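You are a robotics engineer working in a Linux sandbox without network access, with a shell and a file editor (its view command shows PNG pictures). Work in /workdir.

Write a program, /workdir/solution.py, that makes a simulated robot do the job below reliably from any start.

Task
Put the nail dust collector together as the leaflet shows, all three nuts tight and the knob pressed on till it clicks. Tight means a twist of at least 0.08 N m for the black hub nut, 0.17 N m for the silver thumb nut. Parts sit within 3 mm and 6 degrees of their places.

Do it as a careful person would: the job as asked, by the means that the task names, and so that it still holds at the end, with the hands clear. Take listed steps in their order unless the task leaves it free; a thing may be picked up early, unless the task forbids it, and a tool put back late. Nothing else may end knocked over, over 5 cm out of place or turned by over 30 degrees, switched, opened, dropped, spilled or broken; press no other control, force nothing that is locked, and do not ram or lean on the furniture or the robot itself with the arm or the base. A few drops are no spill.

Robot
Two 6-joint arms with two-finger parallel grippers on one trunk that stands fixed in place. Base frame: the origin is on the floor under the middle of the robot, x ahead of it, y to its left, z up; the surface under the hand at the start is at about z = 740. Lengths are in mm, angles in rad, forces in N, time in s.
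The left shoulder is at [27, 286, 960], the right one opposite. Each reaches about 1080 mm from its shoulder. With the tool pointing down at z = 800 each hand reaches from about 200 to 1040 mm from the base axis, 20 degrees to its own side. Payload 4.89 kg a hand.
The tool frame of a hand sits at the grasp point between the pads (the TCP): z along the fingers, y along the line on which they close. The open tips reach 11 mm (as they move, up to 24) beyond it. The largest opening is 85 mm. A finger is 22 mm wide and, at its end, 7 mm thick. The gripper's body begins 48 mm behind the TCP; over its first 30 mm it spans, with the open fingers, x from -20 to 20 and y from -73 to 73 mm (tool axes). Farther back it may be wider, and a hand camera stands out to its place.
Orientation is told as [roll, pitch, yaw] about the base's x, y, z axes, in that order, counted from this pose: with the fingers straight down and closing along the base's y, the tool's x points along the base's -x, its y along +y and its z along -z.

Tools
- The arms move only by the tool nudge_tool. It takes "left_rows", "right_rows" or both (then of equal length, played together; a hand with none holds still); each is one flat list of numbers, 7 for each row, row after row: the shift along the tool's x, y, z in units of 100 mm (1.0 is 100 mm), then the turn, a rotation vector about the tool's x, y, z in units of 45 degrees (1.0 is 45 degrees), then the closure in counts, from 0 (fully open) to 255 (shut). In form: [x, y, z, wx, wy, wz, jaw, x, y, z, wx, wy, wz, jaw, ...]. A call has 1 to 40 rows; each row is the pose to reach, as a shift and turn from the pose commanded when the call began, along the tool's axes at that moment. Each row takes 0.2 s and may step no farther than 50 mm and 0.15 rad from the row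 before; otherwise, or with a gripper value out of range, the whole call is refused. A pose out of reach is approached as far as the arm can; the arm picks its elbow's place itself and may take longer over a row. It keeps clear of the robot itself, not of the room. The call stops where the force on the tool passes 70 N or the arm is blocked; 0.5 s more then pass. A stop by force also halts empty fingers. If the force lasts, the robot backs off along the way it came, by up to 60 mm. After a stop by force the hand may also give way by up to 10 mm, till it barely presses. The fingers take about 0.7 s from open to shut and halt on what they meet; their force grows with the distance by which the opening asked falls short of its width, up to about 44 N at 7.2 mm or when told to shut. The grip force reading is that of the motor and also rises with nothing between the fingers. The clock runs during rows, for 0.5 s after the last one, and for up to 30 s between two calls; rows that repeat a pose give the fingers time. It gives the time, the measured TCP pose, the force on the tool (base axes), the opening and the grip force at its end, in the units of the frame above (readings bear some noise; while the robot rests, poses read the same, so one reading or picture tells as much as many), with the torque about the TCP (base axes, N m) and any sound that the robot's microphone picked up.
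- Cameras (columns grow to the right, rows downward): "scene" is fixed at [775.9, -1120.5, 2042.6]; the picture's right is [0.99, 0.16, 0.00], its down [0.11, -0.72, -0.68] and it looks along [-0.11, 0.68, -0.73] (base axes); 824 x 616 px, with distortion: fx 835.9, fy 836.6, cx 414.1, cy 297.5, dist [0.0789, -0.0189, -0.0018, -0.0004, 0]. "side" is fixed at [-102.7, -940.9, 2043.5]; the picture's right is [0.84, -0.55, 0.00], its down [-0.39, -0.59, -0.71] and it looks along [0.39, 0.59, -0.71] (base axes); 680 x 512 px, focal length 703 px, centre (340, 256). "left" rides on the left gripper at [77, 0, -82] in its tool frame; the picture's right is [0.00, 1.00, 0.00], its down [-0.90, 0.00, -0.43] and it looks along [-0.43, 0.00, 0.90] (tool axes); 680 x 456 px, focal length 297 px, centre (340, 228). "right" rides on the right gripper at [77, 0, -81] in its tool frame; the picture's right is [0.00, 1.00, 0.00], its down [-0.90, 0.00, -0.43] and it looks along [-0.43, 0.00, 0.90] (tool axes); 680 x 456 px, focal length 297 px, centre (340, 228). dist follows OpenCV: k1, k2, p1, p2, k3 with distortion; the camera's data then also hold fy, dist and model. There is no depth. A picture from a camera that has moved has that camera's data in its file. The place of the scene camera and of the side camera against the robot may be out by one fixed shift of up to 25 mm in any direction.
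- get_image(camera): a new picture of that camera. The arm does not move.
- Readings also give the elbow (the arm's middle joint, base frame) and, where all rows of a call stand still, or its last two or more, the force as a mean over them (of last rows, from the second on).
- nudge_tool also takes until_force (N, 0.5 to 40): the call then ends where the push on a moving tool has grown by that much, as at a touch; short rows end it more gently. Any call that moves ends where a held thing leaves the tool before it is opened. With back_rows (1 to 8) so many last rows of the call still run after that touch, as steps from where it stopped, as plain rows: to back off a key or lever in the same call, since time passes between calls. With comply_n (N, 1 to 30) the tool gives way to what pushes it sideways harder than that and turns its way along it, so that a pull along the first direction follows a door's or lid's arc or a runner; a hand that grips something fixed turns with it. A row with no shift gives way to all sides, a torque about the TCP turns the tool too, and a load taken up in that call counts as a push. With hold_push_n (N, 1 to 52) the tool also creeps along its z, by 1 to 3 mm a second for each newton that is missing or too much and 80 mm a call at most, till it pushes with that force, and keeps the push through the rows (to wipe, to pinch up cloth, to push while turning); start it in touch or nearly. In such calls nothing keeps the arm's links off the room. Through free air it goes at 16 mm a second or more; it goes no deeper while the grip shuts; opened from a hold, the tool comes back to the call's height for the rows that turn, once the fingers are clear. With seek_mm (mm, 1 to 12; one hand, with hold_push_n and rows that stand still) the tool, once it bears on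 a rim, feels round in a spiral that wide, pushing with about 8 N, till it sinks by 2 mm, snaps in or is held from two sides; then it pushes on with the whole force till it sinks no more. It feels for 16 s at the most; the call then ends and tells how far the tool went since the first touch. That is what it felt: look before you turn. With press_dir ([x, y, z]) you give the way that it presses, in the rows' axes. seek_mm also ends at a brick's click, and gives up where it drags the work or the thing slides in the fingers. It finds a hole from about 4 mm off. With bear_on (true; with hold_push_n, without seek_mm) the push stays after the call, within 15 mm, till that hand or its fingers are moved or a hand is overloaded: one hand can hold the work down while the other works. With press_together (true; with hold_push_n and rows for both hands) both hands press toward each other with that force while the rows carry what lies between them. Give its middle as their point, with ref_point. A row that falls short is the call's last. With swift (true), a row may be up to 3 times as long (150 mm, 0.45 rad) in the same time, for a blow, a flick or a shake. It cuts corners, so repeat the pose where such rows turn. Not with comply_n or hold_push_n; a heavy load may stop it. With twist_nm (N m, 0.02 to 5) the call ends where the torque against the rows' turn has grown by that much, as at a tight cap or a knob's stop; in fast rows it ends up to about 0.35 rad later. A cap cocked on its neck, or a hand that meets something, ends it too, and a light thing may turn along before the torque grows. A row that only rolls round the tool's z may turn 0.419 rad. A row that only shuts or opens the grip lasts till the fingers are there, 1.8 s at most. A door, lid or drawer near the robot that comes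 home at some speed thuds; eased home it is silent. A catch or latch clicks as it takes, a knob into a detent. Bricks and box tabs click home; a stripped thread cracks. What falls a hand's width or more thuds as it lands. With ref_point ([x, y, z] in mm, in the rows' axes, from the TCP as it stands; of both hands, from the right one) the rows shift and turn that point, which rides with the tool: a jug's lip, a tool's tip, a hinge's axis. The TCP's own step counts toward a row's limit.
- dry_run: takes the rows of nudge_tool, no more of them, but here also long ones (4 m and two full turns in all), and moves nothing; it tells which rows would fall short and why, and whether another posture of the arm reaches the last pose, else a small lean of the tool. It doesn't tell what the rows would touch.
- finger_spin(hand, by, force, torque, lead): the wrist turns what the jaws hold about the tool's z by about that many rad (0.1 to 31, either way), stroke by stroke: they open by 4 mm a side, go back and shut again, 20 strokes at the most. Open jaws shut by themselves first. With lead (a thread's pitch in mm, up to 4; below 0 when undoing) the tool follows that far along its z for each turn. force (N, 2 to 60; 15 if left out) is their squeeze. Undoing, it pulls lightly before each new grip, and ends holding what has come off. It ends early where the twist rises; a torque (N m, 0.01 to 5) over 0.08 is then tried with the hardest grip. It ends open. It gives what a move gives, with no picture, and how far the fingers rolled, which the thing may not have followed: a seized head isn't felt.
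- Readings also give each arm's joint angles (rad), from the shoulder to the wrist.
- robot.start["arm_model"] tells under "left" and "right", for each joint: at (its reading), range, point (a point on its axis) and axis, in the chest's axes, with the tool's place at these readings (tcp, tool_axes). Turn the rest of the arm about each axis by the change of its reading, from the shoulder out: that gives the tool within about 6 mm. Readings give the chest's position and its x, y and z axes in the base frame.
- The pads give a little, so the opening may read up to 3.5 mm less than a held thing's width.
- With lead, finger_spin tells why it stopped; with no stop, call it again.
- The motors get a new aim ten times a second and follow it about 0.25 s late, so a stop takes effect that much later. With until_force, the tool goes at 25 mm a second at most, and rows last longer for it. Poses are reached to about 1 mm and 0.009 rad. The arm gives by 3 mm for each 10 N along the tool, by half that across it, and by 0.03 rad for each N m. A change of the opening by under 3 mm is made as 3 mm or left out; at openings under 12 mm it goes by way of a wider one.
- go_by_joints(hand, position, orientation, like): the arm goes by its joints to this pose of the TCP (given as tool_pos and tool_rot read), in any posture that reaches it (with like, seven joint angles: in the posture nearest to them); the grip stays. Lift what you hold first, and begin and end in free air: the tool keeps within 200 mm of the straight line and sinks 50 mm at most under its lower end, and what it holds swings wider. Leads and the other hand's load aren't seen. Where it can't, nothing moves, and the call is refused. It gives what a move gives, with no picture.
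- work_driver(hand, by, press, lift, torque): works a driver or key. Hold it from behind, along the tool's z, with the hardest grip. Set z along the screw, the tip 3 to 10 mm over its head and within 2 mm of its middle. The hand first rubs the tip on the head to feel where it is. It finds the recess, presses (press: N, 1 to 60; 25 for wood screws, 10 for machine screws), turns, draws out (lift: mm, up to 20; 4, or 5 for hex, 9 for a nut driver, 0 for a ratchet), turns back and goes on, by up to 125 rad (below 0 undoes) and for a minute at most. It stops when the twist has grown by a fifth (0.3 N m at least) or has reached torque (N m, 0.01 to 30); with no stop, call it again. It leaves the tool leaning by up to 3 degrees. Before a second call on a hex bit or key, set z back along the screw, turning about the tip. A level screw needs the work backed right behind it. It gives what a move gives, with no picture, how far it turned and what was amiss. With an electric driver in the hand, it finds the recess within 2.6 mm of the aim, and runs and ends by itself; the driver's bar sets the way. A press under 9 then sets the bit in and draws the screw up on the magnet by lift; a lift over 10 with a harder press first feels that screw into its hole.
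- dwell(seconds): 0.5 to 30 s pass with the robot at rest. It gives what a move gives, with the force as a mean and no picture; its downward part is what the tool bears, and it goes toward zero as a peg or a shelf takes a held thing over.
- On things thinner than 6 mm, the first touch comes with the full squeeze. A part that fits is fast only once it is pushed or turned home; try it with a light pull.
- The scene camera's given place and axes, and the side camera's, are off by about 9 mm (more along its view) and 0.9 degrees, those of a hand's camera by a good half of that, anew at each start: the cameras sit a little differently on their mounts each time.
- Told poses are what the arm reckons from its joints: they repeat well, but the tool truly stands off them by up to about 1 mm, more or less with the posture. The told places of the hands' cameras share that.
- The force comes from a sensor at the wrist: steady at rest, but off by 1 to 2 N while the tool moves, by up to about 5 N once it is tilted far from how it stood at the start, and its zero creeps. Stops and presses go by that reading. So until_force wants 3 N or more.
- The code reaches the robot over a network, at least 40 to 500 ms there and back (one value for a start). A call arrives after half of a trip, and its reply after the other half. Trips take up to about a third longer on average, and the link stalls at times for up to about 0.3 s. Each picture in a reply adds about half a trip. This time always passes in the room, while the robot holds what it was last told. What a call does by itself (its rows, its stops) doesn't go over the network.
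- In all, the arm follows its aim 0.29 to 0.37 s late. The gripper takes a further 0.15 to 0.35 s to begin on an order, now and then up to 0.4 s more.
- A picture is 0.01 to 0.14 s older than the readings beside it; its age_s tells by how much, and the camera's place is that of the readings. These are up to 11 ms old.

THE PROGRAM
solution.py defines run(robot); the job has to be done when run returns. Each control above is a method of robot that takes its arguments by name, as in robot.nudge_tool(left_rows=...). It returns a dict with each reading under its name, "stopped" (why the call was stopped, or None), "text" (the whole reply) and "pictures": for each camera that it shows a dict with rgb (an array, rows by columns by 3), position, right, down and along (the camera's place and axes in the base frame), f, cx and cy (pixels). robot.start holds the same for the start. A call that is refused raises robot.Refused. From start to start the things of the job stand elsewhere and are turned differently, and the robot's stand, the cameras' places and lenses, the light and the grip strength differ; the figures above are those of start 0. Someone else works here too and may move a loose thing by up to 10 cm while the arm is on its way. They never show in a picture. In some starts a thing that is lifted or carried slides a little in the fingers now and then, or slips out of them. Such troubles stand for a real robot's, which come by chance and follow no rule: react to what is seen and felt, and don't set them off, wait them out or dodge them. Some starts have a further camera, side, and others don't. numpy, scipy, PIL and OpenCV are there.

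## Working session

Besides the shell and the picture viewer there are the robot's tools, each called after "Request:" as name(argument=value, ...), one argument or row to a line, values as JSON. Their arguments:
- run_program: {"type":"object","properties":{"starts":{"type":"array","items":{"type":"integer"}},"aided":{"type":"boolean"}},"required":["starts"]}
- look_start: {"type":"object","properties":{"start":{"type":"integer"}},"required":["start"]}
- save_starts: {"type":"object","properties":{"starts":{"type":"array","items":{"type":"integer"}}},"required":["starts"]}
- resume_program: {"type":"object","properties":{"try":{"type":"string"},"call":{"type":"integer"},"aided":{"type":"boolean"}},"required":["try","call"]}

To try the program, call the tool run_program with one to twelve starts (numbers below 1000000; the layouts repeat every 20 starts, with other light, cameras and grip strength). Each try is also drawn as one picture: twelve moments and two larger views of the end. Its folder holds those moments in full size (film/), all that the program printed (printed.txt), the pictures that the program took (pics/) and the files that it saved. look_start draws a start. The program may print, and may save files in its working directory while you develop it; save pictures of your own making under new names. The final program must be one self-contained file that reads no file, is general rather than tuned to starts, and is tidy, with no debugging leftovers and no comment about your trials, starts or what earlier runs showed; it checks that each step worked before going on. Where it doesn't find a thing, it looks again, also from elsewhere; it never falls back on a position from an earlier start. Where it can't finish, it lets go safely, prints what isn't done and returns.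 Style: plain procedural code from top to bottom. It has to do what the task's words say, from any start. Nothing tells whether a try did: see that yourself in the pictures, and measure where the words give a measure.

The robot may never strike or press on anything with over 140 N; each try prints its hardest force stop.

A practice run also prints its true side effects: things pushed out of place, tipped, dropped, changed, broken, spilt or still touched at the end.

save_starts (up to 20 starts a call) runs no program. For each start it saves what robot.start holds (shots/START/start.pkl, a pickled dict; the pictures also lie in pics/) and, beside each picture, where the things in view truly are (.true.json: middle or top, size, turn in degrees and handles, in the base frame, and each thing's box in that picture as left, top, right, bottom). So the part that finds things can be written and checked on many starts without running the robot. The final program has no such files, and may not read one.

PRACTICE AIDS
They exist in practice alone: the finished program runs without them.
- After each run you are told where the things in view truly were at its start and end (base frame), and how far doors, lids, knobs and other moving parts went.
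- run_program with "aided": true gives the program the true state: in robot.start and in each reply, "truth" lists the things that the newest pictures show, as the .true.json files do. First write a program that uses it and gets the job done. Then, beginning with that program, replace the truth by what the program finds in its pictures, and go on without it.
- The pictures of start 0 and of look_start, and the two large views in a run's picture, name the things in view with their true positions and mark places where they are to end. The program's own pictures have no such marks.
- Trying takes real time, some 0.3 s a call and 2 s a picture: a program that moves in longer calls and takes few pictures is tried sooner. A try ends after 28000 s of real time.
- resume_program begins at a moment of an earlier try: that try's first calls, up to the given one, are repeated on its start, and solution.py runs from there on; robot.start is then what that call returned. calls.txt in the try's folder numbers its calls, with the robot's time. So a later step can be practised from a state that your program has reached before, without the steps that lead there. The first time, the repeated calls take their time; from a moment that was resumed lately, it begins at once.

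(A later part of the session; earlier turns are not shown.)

```bash
cd /workdir && wc -l dev/*.py | tail -40 && cat dev/a_core.py
```

```text
    24 dev/cases.py
    16 dev/chk.py
   531 dev/d_handle.py
    78 dev/exp1.py
   157 dev/exp2.py
    77 dev/exp3.py
    12 dev/fing.py
    86 dev/geo.py
    59 dev/geo2.py
    29 dev/lib0.py
    16 dev/mont.py
    13 dev/names.py
    12 dev/o1.py
    47 dev/off.py
    28 dev/reach.py
    12 dev/summ.py
    17 dev/t1.py
    13 dev/t10.py
    13 dev/t11.py
    11 dev/t12.py
     6 dev/t13.py
     8 dev/t14.py
     9 dev/t15.py
     9 dev/t16.py
    40 dev/t17.py
    12 dev/t18.py
     8 dev/t19.py
    21 dev/t2.py
    11 dev/t20.py
     7 dev/t3.py
     2 dev/t4.py
    14 dev/t5.py
    24 dev/t6.py
    38 dev/t7.py
    19 dev/t8.py
    17 dev/t9.py
    16 dev/v.py
    50 dev/z_log.py
    31 dev/zz_drop.py
  2726 total
"""Puts the nail dust collector together in the order of its leaflet.

Poses are 4 x 4 matrices in the base frame (mm).  A part's frame has its origin in the middle
of its underside; the housing's lies under the middle of the fan well, x along the two studs.
"""
from types import SimpleNamespace as Record

import cv2
import numpy as np
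from scipy.optimize import least_squares
from scipy.spatial.transform import Rotation

UP = np.array([0.0, 0.0, 1.0])
TOOL_DOWN = np.diag([-1.0, 1.0, -1.0])
CAMERA_AXES = np.array([[0.0, -0.90283, -0.43], [1.0, 0.0, 0.0], [0.0, -0.43, 0.90283]])
CAMERA_PLACE = np.array([77.05, 0.0, -81.7])
OPEN = 86.0
SHUT = 0.0
REACH = 805.0
SWING = 2.2
CLEAR = 104.0

job = Record()
arms = {}


class Trouble(Exception):
    """A go at a step that went wrong."""


class HousingMoved(Trouble):
    def __str__(self):
        return "the housing is not where it was"


class Slipped(Trouble):
    def __str__(self):
        return "it slipped out of the fingers"


class Lost(Trouble):
    """A part that no picture shows."""


# ---------------------------------------------------------------- poses

def pose(place=(0, 0, 0), axes=None):
    result = np.eye(4)
    result[:3, 3] = place
    if axes is not None:
        result[:3, :3] = axes
    return result


def turn(vector):
    return Rotation.from_rotvec(vector).as_matrix()


def turn_of(axes):
    return Rotation.from_matrix(axes[:3, :3]).as_rotvec()


def flat(place, yaw=0.0):
    return pose(place, turn(UP * yaw))


def inverse(frame):
    return pose(-frame[:3, 3] @ frame[:3, :3], frame[:3, :3].T)


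def apply(frame, points):
    return np.asarray(points, float) @ frame[:3, :3].T + frame[:3, 3]


def shifted(frame, by):
    return pose(frame[:3, 3] + by, frame[:3, :3])


def at_height(frame, z):
    return shifted(frame, UP * (z - frame[2, 3]))


def wrap(angle, period=2 * np.pi):
    return (angle + period / 2) % period - period / 2


def yaw_of(frame):
    """Heading of a part or of a tool, taken from its y axis."""
    return np.arctan2(-frame[0, 1], frame[1, 1])


def tilt_of(frame):
    return np.arccos(np.clip(frame[2, 2], -1, 1))


def tool_axes(yaw, pitch=0.0):
    return turn(UP * yaw) @ turn([0, pitch, 0]) @ TOOL_DOWN


# ---------------------------------------------------------------- the arms

def send(control, **arguments):
    """Makes a call and keeps its readings."""
    job.reply = getattr(job.robot, control)(**arguments)
    job.heard += str(job.reply.get("heard") or "")
    return job.reply


def reading(hand, name):
    return np.array(job.reply[f"{hand}_{name}"], float)


def told_pose(hand):
    return pose(reading(hand, "tool_pos"), Rotation.from_euler("xyz", reading(hand, "tool_rot")).as_matrix() @ TOOL_DOWN)


def tool_pose(hand):
    """The tool's pose, in the frame that this hand's camera measures in."""
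    return shifted(told_pose(hand), arms[hand].bias)


def counts(gap):
    return float(np.clip(round((86.5 - gap) / 0.34), 0, 255)) if gap < OPEN else 0.0


def tip_depth(gap):
    """How far the finger tips reach beyond the TCP at this opening."""
    return np.sqrt(57.15 ** 2 - (gap / 2 - 5.8) ** 2) - 33.5


def between(start, goal, share):
    """A pose on the way; the heading never passes through the wrist's stop at half a turn."""
    yaw0, yaw1 = yaw_of(start), yaw_of(goal)
    rest0, rest1 = turn(-UP * yaw0) @ start[:3, :3], turn(-UP * yaw1) @ goal[:3, :3]
    axes = turn(UP * (yaw0 + share * (yaw1 - yaw0))) @ turn(share * turn_of(rest1 @ rest0.T)) @ rest0
    return pose(start[:3, 3] + share * (goal[:3, 3] - start[:3, 3]), axes)


def leg(start, goal, step, angle_step):
    middle = between(start, goal, 0.5)
    angle = sum(np.linalg.norm(turn_of(inverse(a) @ b)) for a, b in ((start, middle), (middle, goal)))
    count = int(max(1, np.ceil(np.linalg.norm(goal[:3, 3] - start[:3, 3]) / step), np.ceil(angle / angle_step)))
    return [between(start, goal, (i + 1) / count) for i in range(count)]


def move(hand, *goals, gap=None, step=45.0, rest=0, **options):
    """Takes the tool through these poses.  Tells whether a touch that was asked for ended it."""
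    arm = arms[hand]
    arm.gap = arm.gap if gap is None else gap
    poses = [arm.aim]
    for goal in goals:
        poses += leg(poses[-1], goal, step, 0.135)
    poses = poses[1:] + poses[-1:] * rest
    while poses:
        rows, start = [], arm.aim
        while poses and len(rows) < 40 * 7 and (not rows or np.linalg.norm(rows[-4:-1]) < 3.2):
            arm.aim, poses = poses[0], poses[1:]
            change = inverse(start) @ arm.aim
            rows += [*(change[:3, 3] / 100), *(turn_of(change) / (np.pi / 4)), counts(arm.gap)]
        reply = send("nudge_tool", **{f"{hand}_rows": [round(float(x), 6) for x in rows]}, **options)
        if "as much as was asked" in (reply["stopped"] or ""):
            way = arm.aim[:3, 3] - start[:3, 3]
            arm.aim = shifted(arm.aim, way * (way @ (tool_pose(hand) - arm.aim)[:3, 3]) / max(way @ way, 1e-9))
            arm.doubt[2, 2] += 2.0
            return True
        if reply["stopped"] or "out of reach" in reply["text"]:
            reset_aim(hand)
            if "left the tool" in (reply["stopped"] or ""):
                raise Slipped
            raise Trouble(reply["stopped"] or "a pose is out of reach")
    return False


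def reset_aim(hand):
    """After a stop, the commanded pose is only known to lie near the measured one."""
    arm = arms[hand]
    arm.aim, arm.doubt = tool_pose(hand), np.diag([1.0] * 3 + [0.012] * 3) ** 2
    arm.rested = arm.aim[:3, 3]


def refine_aim(hand):
    """Rows count from the commanded pose, so a Kalman filter keeps track of it whenever the hand rests in free air."""
    arm, tool = arms[hand], tool_pose(hand)
    lever = np.eye(6)
    lever[:3, 3:] = np.cross(np.eye(3), arm.aim[:3, 3] - arm.rested).T
    doubt = lever @ arm.doubt @ lever.T + np.diag([0.12] * 3 + [0.0003] * 3) ** 2
    gain = doubt @ np.linalg.inv(doubt + np.diag([0.3] * 3 + [0.005] * 3) ** 2)
    change = gain @ np.r_[(tool - arm.aim)[:3, 3], turn_of(tool @ inverse(arm.aim))]
    arm.aim = pose(arm.aim[:3, 3] + change[:3], turn(change[3:]) @ arm.aim[:3, :3])
    arm.doubt, arm.rested = doubt - gain @ doubt, arm.aim[:3, 3]


def lower(hand, z, force=6, step=5.0):
    """Goes straight down to this height, or to a touch.  Tells whether it touched."""
    return move(hand, at_height(arms[hand].aim, z), step=step, until_force=force)


def travel(hand, goal, gap=None, step=45.0):
    """Goes to a pose in free air, no lower than either end, and comes to rest there."""
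    arm = arms[hand]
    rise = goal[2, 3] - arm.aim[2, 3]
    move(hand, *[within_reach(hand, at_height(arm.aim, goal[2, 3]))] * int(rise > 20), goal, gap=gap, step=step, rest=1)
    refine_aim(hand)


def set_gap(hand, gap):
    move(hand, arms[hand].aim, gap=gap)
    return float(reading(hand, "finger_gap"))


def stretch(hand, tool):
    """How far the arm's two long links must reach for this pose of the tool."""
    arm = arms[hand]
    wrist = tool[:3, 3] - 242 * tool[:3, 2] - arm.shoulder
    bearing = np.arctan2(wrist[1], wrist[0]) + arm.side * np.arcsin(min(1, 134 / np.hypot(*wrist[:2])))
    across = np.array([-np.sin(bearing), np.cos(bearing), 0])
    link = np.cross(tool[:3, 2], across)
    return np.linalg.norm(wrist + arm.side * 134 * across - 100 * link / np.linalg.norm(link))


def within_reach(hand, tool):
    inward = (arms[hand].shoulder - tool[:3, 3]) * [1, 1, 0]
    while stretch(hand, tool) > REACH:
        tool = shifted(tool, 3 * inward / np.linalg.norm(inward))
    return tool


def reaches(hand, place):
    return stretch(hand, pose([*place[:2], job.table + CLEAR + 35], TOOL_DOWN)) < REACH


def park(hand):
    travel(hand, pose([450, 480 * arms[hand].side, job.table + 210], TOOL_DOWN))
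    arms[hand].parked = True


def call_on(hand):
    """Gets the other arm out of the way of this one."""
    for other in arms:
        if other != hand and not arms[other].parked:
            park(other)
    arms[hand].parked = False


# ---------------------------------------------------------------- pictures

def make_view(hand, shot, gap):
    left, _, right = np.linalg.svd(np.array([shot["right"], shot["down"], shot["along"]], float).T)
    rgb = np.asarray(shot["rgb"], np.float32)
    smooth = cv2.GaussianBlur(rgb, (0, 0), 0.7)
    view = Record(hand=hand, told=pose(shot["position"], left @ right), rgb=smooth, gap=gap, focal=shot["f"],
                  centre=np.array([shot["cx"], shot["cy"]]) - 0.5, fields={})
    view.covered = cover(view, [apply(view_tool(view), hull) for hull in gripper_hulls(gap)])
    return view


def look(hand):
    shot = job.robot.get_image(camera=hand)["pictures"][hand]
    return make_view(hand, shot, float(reading(hand, "finger_gap")))


def view_camera(view):
    return view.told @ arms[view.hand].mount


def view_tool(view):
    return view.told @ inverse(pose(arms[view.hand].camera_place, CAMERA_AXES))


def project(view, points):
    local = apply(inverse(view_camera(view)), points)
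    return local[..., :2] / np.maximum(local[..., 2:], 1.0) * view.focal + view.centre


def box_corners(x0, x1, y0, y1, z0, z1):
    return np.array([(x, y, z) for x in (x0, x1) for y in (y0, y1) for z in (z0, z1)], float)


def gripper_hulls(gap):
    """Convex pieces of the gripper in the tool frame."""
    half, tip = gap / 2, tip_depth(gap)
    finger = [box_corners(-11, 11, half, half + 7.5, tip - 38, tip),
              box_corners(-8, 8, half, half + 14, tip - 45, tip - 6),
              np.vstack([box_corners(-15, 15, half - 1, half + 33, tip - 56, tip - 40), box_corners(-20, 20, 5, 66, -75, -62)])]
    return finger + [hull * [1, -1, 1] for hull in finger] + [box_corners(-20, 20, -35, 35, -75, -48)]


def cover(view, hulls, margin=3):
    """The part of the picture that these convex bodies hide."""
    mask = np.zeros(view.rgb.shape[:2], np.uint8)
    for hull in hulls:
        outline = np.clip(project(view, hull), -5000, 5000).astype(np.int32)
        cv2.fillConvexPoly(mask, cv2.convexHull(outline), 1)
    return cv2.dilate(mask, np.ones((2 * margin + 1,) * 2, np.uint8)) > 0


def in_sight(view, pixels, covered=None):
    covered = view.covered if covered is None else covered
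    limit = np.array(covered.shape[::-1]) - 4
    inside = ((pixels > 3) & (pixels < limit)).all(-1)
    index = np.clip(pixels + 0.5, 0, limit).astype(int)
    return inside & ~covered[index[..., 1], index[..., 0]]


def sample(image, pixels):
    pixels = pixels.astype(np.float32)
    return cv2.remap(image, pixels[..., 0], pixels[..., 1], cv2.INTER_LINEAR, borderMode=cv2.BORDER_REPLICATE)


# ---------------------------------------------------------------- edge models
# An edge sample is a point, a tangent (anticlockwise from above) and a shade:
# 1 where the inside is the brighter side, -1 where it is the darker, 0 where that varies.

def line(a, b, spacing, shade=0, trim=2.0):
    a, b = np.array(a, float), np.array(b, float)
    length = np.linalg.norm(b - a)
    along = np.linspace(trim, length - trim, max(2, int(length / spacing)))[:, None]
    return np.c_[a + along * (b - a) / length, np.tile([*((b - a) / length), shade], (len(along), 1))]


def rectangle(x0, x1, y0, y1, z, spacing, shade=0, trim=3.0):
    corners = [(x0, y0, z), (x1, y0, z), (x1, y1, z), (x0, y1, z)]
    return np.vstack([line(corners[i - 1], corners[i], spacing, shade, trim) for i in range(4)])


def square(half, z, spacing, shade=0):
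    return rectangle(-half, half, -half, half, z, spacing, shade)


def circle(radius, z, count, shade=0, x=0.0, y=0.0):
    angle = np.arange(count) * 2 * np.pi / count
    zero = np.zeros(count)
    return np.c_[x + radius * np.cos(angle), y + radius * np.sin(angle), zero + z, -np.sin(angle), np.cos(angle), zero, zero + shade]


def flanks(radius, z0, z1, eye, spacing, shade=0, x=0.0, y=0.0):
    """The two lines at which an upright cylinder turns away from the eye."""
    bearing = np.arctan2(eye[1] - y, eye[0] - x)
    distance = np.hypot(eye[0] - x, eye[1] - y)
    if distance < 1.5 * radius:
        return np.zeros((0, 7))
    spread = np.arccos(radius / distance)
    a, b = [(x + radius * np.cos(t), y + radius * np.sin(t)) for t in (bearing + spread, bearing - spread)]
    return np.vstack([line((*a, z0), (*a, z1), spacing, shade, 1.0), line((*b, z1), (*b, z0), spacing, shade, 1.0)])


def faces_eye(edges, eye):
    towards = eye - edges[:, :3]
    return towards[:, 0] * edges[:, 4] - towards[:, 1] * edges[:, 3] > 0


def near(edges, eye):
    return edges[faces_eye(edges, eye)]


def far(edges, eye):
    return edges[~faces_eye(edges, eye)]


def in_the_open(points, eye, boxes):
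    """Which points lie behind none of the boxes."""
    ray = (eye - points)[:, None]
    ray[np.abs(ray) < 1e-9] = 1e-9
    boxes = np.array(boxes, float)
    low, high = (boxes[:, 0::2] + 0.5 - points[:, None]) / ray, (boxes[:, 1::2] - 0.5 - points[:, None]) / ray
    return (np.maximum(low, high).min(2) < np.maximum(np.minimum(low, high).max(2), 0)).all(1)


def unhidden(edges, eye, boxes):
    return edges[in_the_open(edges[:, :3], eye, boxes)] if boxes else edges


def behind_disc(edges, eye, radius, z):
    share = (z - edges[:, 2]) / (eye[2] - edges[:, 2])
    crossing = edges[:, :2] + share[:, None] * (eye[:2] - edges[:, :2])
    return (share > 1e-6) & (share < 1) & (np.hypot(*crossing.T) < radius)


def walls(outer, inner, top):
    """The four boxes between two rectangles."""
    return [(outer[0], inner[0], *outer[2:], -50, top), (inner[1], outer[1], *outer[2:], -50, top),
            (*outer[:2], outer[2], inner[2], -50, top), (*outer[:2], inner[3], outer[3], -50, top)]


RIM = 53.0
OUTLINE = (-94.3, 94.3, -125.5, 71.1)
WELL = 60.5
RECESS = (-85.3, 36.8, -118.5, -77.1)
STUD_X = 78.7
STUD_TOP = 88.0
STEM = (66.5, -98.0)
STEM_TOP = 63.0
FILTER_FLOOR = 54.0
GRILLE_FLOOR = 74.0
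WALLS = walls((*OUTLINE[:2], RECESS[3], OUTLINE[3]), (-WELL, WELL) * 2, RIM)
DECK = walls((*OUTLINE[:3], -WELL), RECESS, RIM) + [(*OUTLINE[:3], -WELL, -50, 47)]
BODY = [*WALLS, *DECK, (*OUTLINE, -50, 8), *walls((-26.2, 26.2) * 2, (-20.8, 20.8) * 2, 13),
        (STEM[0] - 4, STEM[0] + 4, STEM[1] - 4, STEM[1] + 4, -50, STEM_TOP), *[(x - 4, x + 4, -4, 4, -50, STUD_TOP) for x in (-STUD_X, STUD_X)]]


def fitted(name):
    return any(seat.part.name == name for seat in job.taken)


def fitted_bulk(above=0.0):
    """Boxes round the fitted parts that reach over this height."""
    return [box for seat in job.taken for box in seat.bulk if box[5] > above]


def solids():
    """Boxes of the housing and of the fitted parts, but for the fan, between whose blades things can sink."""
    return BODY + fitted_bulk(45)


def clear_of_housing(points, eye):
    """Which of these base-frame points the housing does not hide."""
    to_housing = inverse(job.housing)
    return in_the_open(apply(to_housing, points), apply(to_housing, eye), WALLS + DECK + fitted_bulk(RIM))


def housing_edges(eye):
    edges = [rectangle(*OUTLINE, RIM, 7, 1, 5), square(WELL, RIM, 7, -1), rectangle(*RECESS, RIM, 7, -1)]
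    if not fitted("motor"):
        edges += [far(square(26.2, 13, 4, -1), eye), near(square(26.2, 8.5, 4, -1), eye),
                  near(square(20.8, 13, 4, 1), eye), far(square(20.8, 8.3, 4, 1), eye)]
    for x in (-STUD_X, STUD_X):
        edges.append(flanks(3, 78, STUD_TOP - 1, eye, 1, 0, x) if fitted("filter") else flanks(3, RIM + 1, 76, eye, 3, -1, x))
    return unhidden(np.vstack(edges), eye, WALLS + fitted_bulk())


def assembly_edges(eye):
    """The housing with whatever covers it."""
    for name, model, z in (("grille", grille_edges, GRILLE_FLOOR), ("filter", filter_edges, FILTER_FLOOR)):
        if fitted(name):
            lid = model(eye - UP * z) + [0, 0, z, 0, 0, 0, 0]
            return np.vstack([housing_edges(eye), unhidden(lid, eye, fitted_bulk(80))])
    return housing_edges(eye)


def motor_edges(eye):
    corners = [line((x, y, 0), (x, y, 14), 3) for x in (-19.8, 19.8) for y in (-19.8, 19.8)] * int(eye[2] < 0.5 * np.hypot(*eye[:2]))
    edges = np.vstack([square(19.85, 13.8, 2.5), square(20, 0.3, 4), flanks(3, 15, 40, eye, 2), *corners])
    return unhidden(edges, eye, [(-20, 20, -20, 20, 0.1, 14)])


def fan_edges(eye):
    return np.vstack([circle(14.5, 16, 36), circle(3.15, 16, 20, -1)])


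def nut_edges(eye, radius, height, shade):
    """A knurled head with a hole, on a narrower collar."""
    top = circle(radius - 0.9, height, 40)
    lower, collar = circle(radius - 0.2, 4.2, 30, shade * np.sign(eye[2] - 4.2)), circle(8.0, 0, 24, shade * np.sign(eye[2]))
    sides = [flanks(radius - 0.2, 4, height - 1, eye, 1.5, shade)]
    if eye[2] > height:
        collar = near(collar, eye)
        rim = circle(radius - 0.3, height - 0.6, 40, shade)
        edges = [near(top, eye), far(rim, eye), circle(3.15, height, 20, -1), near(lower, eye),
                 collar[~behind_disc(collar, eye, radius + 0.3, 4.2)]]
    elif eye[2] < 0:
        edges = [near(top, eye), circle(3.15, 0, 20, 1), collar, lower[~behind_disc(lower, eye, 8.4, 0)]]
    else:
        edges = [near(top, eye), near(lower, eye), near(collar, eye)]
    return np.vstack(edges + sides)


def hub_nut_edges(eye):
    return nut_edges(eye, 11.0, 13.0, -1)


def thumb_nut_edges(eye):
    return nut_edges(eye, 12.4, 14.0, 0)


def knob_edges(eye):
    top, bottom = circle(12.1, 17, 40), circle(13.1, 0.2, 40)
    rim = circle(12.8, 16.5, 40)
    if eye[2] > 17:
        return np.vstack([near(top, eye), far(rim, eye), near(bottom, eye), flanks(13.2, 0, 16, eye, 1.5)])
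    return np.vstack([near(top, eye), bottom if eye[2] < 0 else near(bottom, eye), flanks(13.2, 0, 16, eye, 1.5)])


def filter_edges(eye):
    return np.vstack([far(rectangle(-92, 92, -67, 67, 20, 5, -1), eye), near(rectangle(-92, 92, -67, 67, 0, 7, -1), eye),
                      near(rectangle(-92, 92, -67, 67, 20, 7), eye),
                      rectangle(6, 64.7, -61, 61, 20, 6), rectangle(-64.7, -6, -61, 61, 20, 6),
                      circle(3.7, 20, 16, -1, -STUD_X), circle(3.7, 20, 16, -1, STUD_X)])


def grille_edges(eye):
    return np.vstack([rectangle(-92, 92, -67, 67, 2.5, 4), rectangle(-5, 5, -18, 18, 18, 3, 0, 1.5),
                      circle(3.7, 2.5, 16, 0, -STUD_X), circle(3.7, 2.5, 16, 0, STUD_X)])


def pad_edges(eye):
    """The foot of the black base, and the outline of the cushion: a box whose edges are rounded by 10 mm."""
    top, bottom = (rectangle(-50.1, 50.1, -9.7, 9.7, z, 3, 0, 1.0) for z in (23.6, 16.6))
    cushion = np.vstack([far(top, eye), near(bottom, eye)])
    normal = np.cross(cushion[:, 3:6], eye - cushion[:, :3])
    cushion[:, :3] += 10.1 * normal / np.linalg.norm(normal, axis=1)[:, None]
    return np.vstack([cushion, near(rectangle(-59.6, 59.6, -19.3, 19.3, 0.8, 4, -1), eye)])


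# ---------------------------------------------------------------- fitting models to pictures

def seen_edges(model, frame, view, hide=None):
    """The model's samples in the picture: base-frame points, pixels, outward normals and shades."""
    edges = model(apply(inverse(frame), view_camera(view)[:3, 3]))
    points = apply(frame, edges[:, :3])
    pixels = project(view, points)
    tangent = project(view, apply(frame, edges[:, :3] + 0.1 * edges[:, 3:6])) - pixels
    normals = np.c_[-tangent[:, 1], tangent[:, 0]] / (np.linalg.norm(tangent, axis=1)[:, None] + 1e-12)
    keep = in_sight(view, pixels, None if hide is None else view.covered | hide)
    return points[keep], pixels[keep], normals[keep], edges[keep, 6]


def find_edges(view, pixels, normals, shades, span):
    """Offset along its normal, and contrast, of the best edge near each pixel."""
    offsets = np.arange(-span - 1, span + 1.01, 0.5)
    across = pixels[:, None] + offsets[None, :, None] * normals[:, None]
    along = np.c_[normals[:, 1], -normals[:, 0]][:, None]
    profile = sum(sample(view.rgb, across + k * along) for k in (-1, 0, 1)) / 3
    change = profile[:, 2:] - profile[:, :-2]
    contrast = np.linalg.norm(change, axis=2) * (change.sum(2) * shades[:, None] <= 0)
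    before, middle, after = contrast[:, :-2], contrast[:, 1:-1], contrast[:, 2:]
    merit = np.sqrt(middle) * ((middle >= before) & (middle > after)) * np.exp(-0.7 * (offsets[2:-2] / span) ** 2)
    pick = np.arange(len(pixels)), merit.argmax(1)
    fraction = 0.25 * (before[pick] - after[pick]) / np.minimum(before[pick] - 2 * middle[pick] + after[pick], -1e-6)
    return offsets[2:-2][pick[1]] + np.clip(fraction, -0.5, 0.5), middle[pick] * (merit[pick] > 0)


def fit(model, guess, views, loose, spans=(4, 3, 2, 1.5, 1.5), hide=None, mount=False):
    """Moves a model onto the edges in the views.

    loose: how far the guess may be out along x, y, z (mm) and about them (rad).  With mount, the
    camera's seat on its hand is solved for as well.  Gives the pose and the share of edges found.
    """
    arm = arms[views[0].hand]
    frame, support = guess.copy(), 0.0
    stiffness = 1 / np.r_[loose, [8.0] * 3, [0.02] * 3][:12 if mount else 6]
    for span in spans:
        slopes, offsets, weights, total = [], [], [], 0
        for view in views:
            camera, samples = view_camera(view), seen_edges(model, frame, view, hide)
            total += len(samples[0])
            if model not in (housing_edges, assembly_edges):
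                keep = clear_of_housing(samples[0], camera[:3, 3])
                samples = [values[keep] for values in samples]
            points, pixels, normals, shades = samples
            if len(points) < 4:
                continue
            offset, contrast = find_edges(view, pixels, normals, shades, span)
            local = apply(inverse(camera), points)
            slope = np.c_[normals, -np.sum(normals * local[:, :2], 1) / local[:, 2]] * view.focal / local[:, 2:]
            outer = slope @ camera[:3, :3].T
            slopes.append(np.c_[outer, np.cross(points - frame[:3, 3], outer), -slope, np.cross(slope, local)][:, :len(stiffness)])
            offsets.append(offset)
            weights.append(np.clip((contrast - 2.5) / 8, 0, 1))
        if sum(map(len, offsets)) < 12:
            return guess.copy(), 0.0
        slopes, offsets, weights = np.vstack(slopes), np.concatenate(offsets), np.concatenate(weights)
        drift = np.r_[frame[:3, 3] - guess[:3, 3], turn_of(frame[:3, :3] @ guess[:3, :3].T), arm.mount[:3, 3], turn_of(arm.mount)]
        change = np.zeros(len(stiffness))
        for scale in (span / 2, span / 3, span / 4, span / 4):
            robust = weights / (1 + ((offsets - slopes @ change) / scale) ** 2)
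            change = np.linalg.solve(slopes.T @ (slopes * robust[:, None]) + np.diag(stiffness ** 2),
                                     slopes.T @ (robust * offsets) - stiffness ** 2 * drift[:len(stiffness)])
        frame = pose(frame[:3, 3] + change[:3], turn(change[3:6]) @ frame[:3, :3])
        if mount:
            arm.mount = arm.mount @ pose(change[6:9], turn(change[9:]))
        support = float(np.sum((np.abs(offsets - slopes @ change) < 0.9) * np.minimum(1, 3 * weights)) / max(len(offsets), total / 2))
    return frame, support


def edge_field(view, blur):
    """For each pixel, the direction of the edge there as a doubled angle; short where the edge is faint."""
    if blur not in view.fields:
        dx, dy = (cv2.Sobel(view.rgb, cv2.CV_32F, *order) / 8 for order in ((1, 0), (0, 1)))
        xx, yy, xy = (dx * dx).sum(2), (dy * dy).sum(2), (dx * dy).sum(2)
        field = np.dstack([xx - yy, 2 * xy]) / (xx + yy + 5.0 ** 2)[..., None] * ~view.covered[..., None]
        view.fields[blur] = cv2.GaussianBlur(field.astype(np.float32), (0, 0), blur)
    return view.fields[blur]


def patch(reach, step):
    """Level shifts that cover a disc."""
    ticks = np.arange(-(reach // step), reach // step + 1) * step
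    return np.array([(x, y, 0.0) for x in ticks for y in ticks if np.hypot(x, y) <= reach])


def edge_scores(model, frame, views, shifts, blur, hide, thin):
    """How well the model's edges run along those in the pictures, for each shift of this pose."""
    total, count = np.zeros(len(shifts)), 0
    for view in views:
        points, _, normals, _ = (values[::thin] for values in seen_edges(model, frame, view, hide))
        if len(points):
            lens = np.array([[view.focal, 0, view.centre[0]], [0, view.focal, view.centre[1]], [0, 0, 1]])
            to_camera = inverse(view_camera(view))
            rays, moves = (np.float32(lens @ values.T) for values in (apply(to_camera, points), shifts @ to_camera[:3, :3].T))
            x, y, z = (ray + moved[:, None] for ray, moved in zip(rays, moves))
            z = np.maximum(z, 1)
            doubled = np.c_[normals[:, 0] ** 2 - normals[:, 1] ** 2, 2 * normals[:, 0] * normals[:, 1]]
            total += cv2.remap(edge_field(view, blur), x / z, y / z, cv2.INTER_LINEAR).reshape(len(shifts), -1) @ np.float32(doubled.ravel())
            count += len(points)
    return total / (count + 20 / thin)


def slide(model, guesses, views, shifts, blur=1.0, hide=None, thin=1):
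    """Tries the model at each guess with each shift.  Gives the pose that matches best, and its score."""
    scores = np.array([edge_scores(model, frame, views, shifts, blur, hide, thin) for frame in guesses])
    guess, shift = np.unravel_index(scores.argmax(), scores.shape)
    return (shifted(guesses[guess], shifts[shift]) if scores.max() > 0 else guesses[0]), scores.max()
```

```bash
cd /workdir && cat dev/b_find.py
```

```text
# ---------------------------------------------------------------- the parts
# colour: log(red / green), log(blue / green), their spread, and the range of log brightness against the table.
# size: radius of the whole part; face: height of what shows that colour, and its share of that circle.
# period: the turn after which the part looks the same, 0 for a round one.
# hull: points on the part's outside.
# width, top, depth: what the fingers take, how high that reaches, and how far down they go on it.

def define(name, edges, colour, size, face, period, hull=None, width=0.0, top=0.0, depth=0.0):
    return Record(name=name, edges=edges, colour=colour, size=size, face=face, period=period, hull=hull, width=width, top=top, depth=depth)


def slab(x, y, *heights):
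    return np.vstack([rectangle(-x, x, -y, y, z, 12, 0, 0)[:, :3] for z in heights])


def rings(*pairs):
    return np.vstack([circle(radius, z, 16)[:, :3] for radius, z in pairs])


BOARD_TOP = 8.0
WOOD = (0.2, -0.33, 0.08, -0.9, 2.0)
BOARD = (-0.15, 0.13, 0.07, -0.8, 2.0)
HOUSING = define("housing", assembly_edges, (0.0, 0.0, 0.06, -0.2, 2.0), 135.0, (RIM, 0.75), 2 * np.pi)
MOTOR = define("motor", motor_edges, (0.0, 0.02, 0.06, -0.4, 2.0), 29.0, (14.0, 0.75), np.pi / 2,
               np.vstack([slab(20, 20, 0, 14), slab(2, 2, 41)]), 40.0, 14.0, 9.0)
FAN = define("fan", fan_edges, (-0.85, -0.07, 0.3, -1.0, 2.0), 53.0, (14.0, 0.65), 0.0,
             rings((15, 0), (51, 4), (51, 11), (15, 16)), 30.0, 16.0, 5.0)
HUB_NUT = define("hub nut", hub_nut_edges, (0.0, 0.0, 0.12, -9.0, -0.5), 12.0, (12.0, 0.8), 0.0,
                 rings((8, 0), (11, 4), (11, 13)), 22.0, 13.0, 8.0)
FILTER = define("filter", filter_edges, (0.0, 0.02, 0.07, -1.2, 0.0), 114.0, (20.0, 0.5), np.pi,
                slab(92, 67, 0, 20), 12.0, 20.0, 9.0)
GRILLE = define("grille", grille_edges, (0.18, -0.58, 0.09, -0.8, 2.0), 114.0, (3.0, 0.25), np.pi,
                np.vstack([slab(92, 67, 0, 3), slab(5, 18, 18)]), 11.0, 18.0, 10.0)
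THUMB_NUT = define("thumb nut", thumb_nut_edges, (0.04, -0.04, 0.085, -1.2, 2.0), 13.5, (13.0, 0.8), 0.0,
                   rings((8, 0), (12.3, 4), (12.3, 14)), 24.6, 14.0, 9.0)
KNOB = define("knob", knob_edges, (0.72, 0.33, 0.2, -1.6, 2.0), 15.0, (15.0, 0.9), 0.0,
              rings((13, 0), (13, 17)), 26.0, 17.0, 11.0)
PAD = define("pad", pad_edges, (0.2, 0.04, 0.07, -0.5, 2.0), 63.0, (28.0, 0.45), np.pi,
             np.vstack([slab(59.5, 19.5, 0, 25), slab(52, 12, 33)]), 39.0, 33.0, 12.0)
PALE = (MOTOR, THUMB_NUT)

LEVEL = (5, 5, 3, 1e-3, 1e-3, 0.1)
FREE = (4, 4, 4, 0.3, 0.3, 0.3)
IN_HAND = (1, 1, 1, 0.03, 0.03, 0.03)
GRID = 2.0
AREA = np.dstack(np.meshgrid(np.arange(330, 980, GRID), np.arange(-740, 800, GRID), indexing="ij"))


# ---------------------------------------------------------------- finding things

def likeness(view, colour):
    """For each pixel, from 0 to 1, how well it matches a colour.  The table's wood gives the white balance."""
    red, blue, spread, darkest, brightest = colour
    arm, logs = arms[view.hand], np.log(view.rgb + 4)
    if arm.balance is None:
        shown = logs[~view.covered]
        warmth = shown[:, 0] - shown[:, 2]
        arm.balance = np.median(shown[warmth > np.percentile(warmth, 80) - 0.15], 0) - [WOOD[0], 0, WOOD[1]]
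    levels = logs - (arm.balance + [red, 0, blue]).astype(np.float32)
    # A channel near white may be clipped, and truly brighter than it reads.
    levels = np.minimum(levels + 0.012 * np.clip(view.rgb - 238, 0, 10), levels.max(2, keepdims=True))
    green = levels[..., 1]
    match = np.exp(-((levels[..., 0] - green) ** 2 + (levels[..., 2] - green) ** 2) / (2 * spread ** 2))
    return match * np.clip(np.minimum(green - darkest, brightest - green) / 0.2 + 0.5, 0, 1)


def bareness(view):
    """For each pixel, how well it matches the bare table or a bare parts board."""
    return np.maximum(likeness(view, WOOD), likeness(view, BOARD))


def level_pixels(view, z, grid=AREA):
    return project(view, np.dstack([grid, np.full(grid.shape[:2], z)]))


def disc_mean(values, seen, outer, inner=0.0):
    """The mean of what is seen in a disc or ring round each grid point; less where little of it is seen."""
    ticks = np.arange(-(outer // GRID), outer // GRID + 1) * GRID
    radius = np.hypot(ticks[:, None], ticks)
    kernel = ((radius <= outer) & (radius >= inner)).astype(np.float32)
    total, count = (cv2.filter2D(x.astype(np.float32), -1, kernel, borderType=cv2.BORDER_CONSTANT) for x in (values * seen, seen))
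    return total / np.maximum(count, 0.7 * kernel.sum())


def stand_out(part, view, image, pixels):
    """How much higher an image reads where the part would be than round it, for each point of a level grid."""
    seen, values = in_sight(view, pixels), sample(image, pixels)
    return (disc_mean(values, seen, 0.88 * part.size) - disc_mean(values, seen, part.size + 13, part.size + 4)) / part.face[1]


def peaks(score, places, spacing, count, least):
    """The places with the highest scores, and those scores."""
    found = []
    while len(found) < count and score.max() > least:
        place = places[np.unravel_index(score.argmax(), score.shape)]
        found.append((place, min(1.0, score.max())))
        score = score * (np.linalg.norm(places - place, axis=-1) > spacing)
    return found


def blobs(part, view, wanted):
    """The places on the table, among the wanted ones, where the part's colour stands out most."""
    pixels, bare = level_pixels(view, job.table + BOARD_TOP / 2 + part.face[0]), bareness(view)
    score = wanted * stand_out(part, view, 1 - bare if part is HOUSING and fitted("filter") else likeness(view, part.colour), pixels)
    if part.size < 30:
        score *= np.clip(0.4 + 1.5 * disc_mean(sample(bare, pixels), in_sight(view, pixels), part.size + 13, part.size + 4), 0, 1)
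    return peaks(score, AREA, 1.2 * part.size, 2 if part.size > 50 else 4, 0.25)


def middle_of(part, frame):
    return apply(frame, (0, (OUTLINE[2] + OUTLINE[3]) / 2 if part is HOUSING else 0, part.top / 2))


def centred(part, middle, axes):
    return pose(middle, axes) @ pose((0, 0, -part.top / 2))


def spun(frame, angles, about):
    return [frame @ pose(about) @ flat((0, 0, 0), angle) @ pose(-about) for angle in angles]


def match_upright(part, place, view, reach):
    """The upright pose near this place that suits the picture best, and the share of its edges found."""
    middle = middle_of(part, np.eye(4)) * [1, 1, 0]
    step = 4.0 if part.size > 100 else 2.0
    angles = np.arange(0, part.period, 1.3 * step / part.size) if part.period else [0.0]
    frame, _ = slide(part.edges, spun(pose(place - middle), angles, middle), [view], patch(reach, step), step / 2)
    angles = np.arange(-2, 3) * 0.4 * step / part.size if part.period else [0.0]
    frame, _ = slide(part.edges, spun(frame, angles, middle), [view], patch(step, step / 3))
    return fit(part.edges, frame, [view], LEVEL)


def apart(place, other):
    return np.linalg.norm(np.asarray(place)[..., :2] - np.asarray(other)[:2], axis=-1)


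def sightings(part, view, wanted):
    """Poses at which this picture may show the part standing on the table, each with its merit."""
    found, floor = [], job.table + (0 if part is HOUSING else BOARD_TOP / 2)
    for place, colour in blobs(part, view, wanted):
        frame, support = match_upright(part, np.array([*place, floor]), view, 4 + part.size * (0.5 if part is GRILLE else 0.25))
        found.append((frame, colour * support))
    return found


def attitudes(part, yaw, wide):
    """The ways in which a part may lie, roughly at this heading."""
    tilts = [0, 22, 45, 68, 90, 108, 125, 158, 180] if part.size < 30 else [0, 8, 16, 24, 33, 44][:6 if wide else 4]
    turns = np.arange(-8, 9) * 7 if wide and part.size > 30 else np.arange(-3, 4) * 7 if wide else np.array([-4, 0, 4])
    found = []
    for tilt in np.radians(tilts):
        count = max(1, int((26 if part.period else 15) * np.sin(tilt) + 3 * (0 < tilt < 3)))
        for bearing in np.arange(count) * 2 * np.pi / count:
            lean = turn(tilt * np.array([np.cos(bearing), np.sin(bearing), 0]))
            headings = yaw + turns / part.size if part.period and (part.size > 30 or tilt < 0.5) else [bearing]
            found += [lean @ turn(UP * heading) for heading in headings]
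    return found


def depth_in(points, boxes):
    """How deep the deepest of these points lies in a box of the housing's frame; below 0, how far all stay clear."""
    local, boxes = apply(inverse(job.housing), points)[:, None], np.array(boxes)
    return np.minimum(local - boxes[:, 0::2], boxes[:, 1::2] - local).min(2).max()


def resting(part, frame):
    """From 0 to 1, how well the part can rest at this pose: neither sunk into something nor afloat."""
    points = apply(frame, part.hull)
    lowest = points[:, 2].min() - job.table
    sunk = max(depth_in(points, solids()), -lowest)
    afloat = min(-depth_in(points, BODY + fitted_bulk()), lowest - BOARD_TOP)
    return max(0.75, 1 - 0.03 * max(0, afloat - 3)) / (1 + (max(0, sunk - 2) / 5) ** 2)


def best_fit(part, starts, views, spans=(4, 3, 2, 1.5, 1.5)):
    """Fits the part from each of these poses.  Gives the likeliest pose and its merit."""
    fits = [fit(part.edges, start, views, FREE, spans) for start in starts]
    return max(((frame, support * resting(part, frame)) for frame, support in fits), key=lambda item: item[1])


def match_any(part, guess, views):
    """The pose near a guess, at any lean, that suits pictures from several sides best, and its merit."""
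    step = 1.7 if part.size < 30 else 2.5
    shifts = np.vstack([patch(4 * step, step) + UP * step * k for k in range(-4, 5)])
    tries = [slide(part.edges, [centred(part, middle_of(part, guess), axes)], views, shifts, step, thin=2)
             for axes in attitudes(part, yaw_of(guess), False)]
    starts = [guess] + [frame for frame, _ in sorted(tries, key=lambda item: -item[1])[:8]]
    return best_fit(part, starts, views, (4, 3, 3, 2, 2, 1.5, 1.5))


def match_fallen(part, views, places, yaw, step):
    """Lets the part down at each of these places in each attitude.  Gives the pose that suits the pictures best, and its merit."""
    ticks, middle = np.arange(-300, 301, GRID), places.mean(0)
    relief = terrain(middle + np.dstack(np.meshgrid(ticks, ticks))).astype(np.float32)
    levels = np.arange(0, 3 if terrain(places).all() and part.size < 30 else 14, 1.5 * step)
    tries = []
    for axes in attitudes(part, yaw, True):
        frame = centred(part, [*middle, job.table + 20 + terrain(places).mean()], axes)
        hull = apply(frame, part.hull)
        under = sample(relief, (places[:, None] + hull[:, :2] - 2 * middle + 300) / GRID)
        shifts = np.c_[places - middle, (job.table + under - hull[:, 2]).max(1)]
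        tries.append(slide(part.edges, [frame], views, np.vstack([shifts + UP * z for z in levels]), 0.8 * step, thin=1 if part is GRILLE else 2))
    starts = [frame for frame, _ in sorted(tries, key=lambda item: -item[1])[:25]]
    return best_fit(part, starts, views, (8, 6, 5) * (step > 3) + (4, 3, 3, 2, 2, 1.5, 1.5))


def terrain(places):
    """How high the housing and what is fitted to it stand over the table at these places."""
    local = (places - job.housing[:2, 3]) @ job.housing[:2, :2]
    return np.max([box[5] * within(local, box[:4]) for box in BODY + fitted_bulk()], 0)


def within(points, box, margin=0.0):
    return ((points > np.array(box[0::2]) - margin) & (points < np.array(box[1::2]) + margin)).all(-1)


def at_a_fitted_nut(places):
    """Which places lie by a thumb nut that is on already."""
    nuts = [apart(places, apply(job.housing, seat.place)) < 14 for seat in job.taken if seat.part is THUMB_NUT]
    return np.any(nuts + [np.zeros(places.shape[:-1], bool)], 0)


def lies_free(part, frame, views):
    """Whether bare table, a board or the housing lies round a pose, as it does not round a picture on the leaflet."""
    ring = circle(part.size + 12, job.table + BOARD_TOP / 2, 24, 0, *middle_of(part, frame)[:2])[None, :, :3]
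    bare = [(sample(bareness(view), project(view, ring)) > 0.2) & in_sight(view, project(view, ring)) for view in views]
    return np.mean(np.any(bare + [terrain(ring[..., :2]) > 0], 0))


def hunt(part, views, last):
    """Searches pictures from several sides for a part that may have fallen anywhere round its last pose.

    It shows by its colour or, where that is also the housing's, by its edges.  Gives its pose and a merit.
    """
    ticks = np.arange(-200, 201, GRID)
    grid = last[:2, 3] + np.dstack(np.meshgrid(ticks, ticks, indexing="ij"))
    heights, ground = np.arange(6, 110, 6.0), terrain(grid)
    over = heights[:, None, None] - ground - part.top / 2
    wanted = (over > -8) & (over < 12 + 0.6 * part.size) & (apart(grid, last[:3, 3]) < 180) & ~at_a_fitted_nut(grid)
    places = np.stack([np.dstack([grid, np.full(grid.shape[:2], job.table + z)]) for z in heights])
    pale, score = part in PALE, 0
    for view in views:
        colour = likeness(view, part.colour)
        beside = colour * ~cover(view, [apply(job.housing, box_corners(*OUTLINE, 0, ground.max().clip(RIM, 77)))] * pale)
        score += np.array([stand_out(part, view, colour if z > 40 else beside, project(view, level)) for z, level in zip(heights, places)])
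    score *= wanted / len(views)
    spots = [spot for side in (ground > 0, ground == 0) for spot in peaks(score * side, places, 20, 3 if part.size < 30 else 1, 0.1)]
    regions = [(apart(grid, place) < 6 + part.size / 2) & (score.max(0) > 0.5 * merit * (part.size > 30)) for place, merit in spots]
    regions += [(ground > 0) & (apart(grid, apply(job.housing, (x, y, 0))) < 68) for x in (-47, 47) for y in (-76, 22) if pale]
    every = 1 if part.size < 30 else 2
    regions = [grid[::every, ::every][(region & wanted.any(0))[::every, ::every]] for region in regions]
    found = [match_fallen(part, views, region, yaw_of(last), every * GRID) for region in regions if len(region)]
    for frame, merit in found: trace(f"hunt credit {credit(part, frame, views):.2f}", frame, merit)
    return max(((frame, merit * credit(part, frame, views)) for frame, merit in found), key=lambda item: item[1], default=(last, 0.0))


def credit(part, frame, views):
    """From 0 to 1, how far a match at this pose is to be believed."""
    middle = middle_of(part, frame)
    misses = sum(apart(tool[:3, 3], middle) < 30 for tool in job.misses)
    pale_on_pale = part in PALE and terrain(middle[:2]) > 0
    return min(1.0, 0.45 + 0.7 * lies_free(part, frame, views)) * 0.92 ** misses * (0.78 if pale_on_pale else 1) * ~at_a_fitted_nut(middle)
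```

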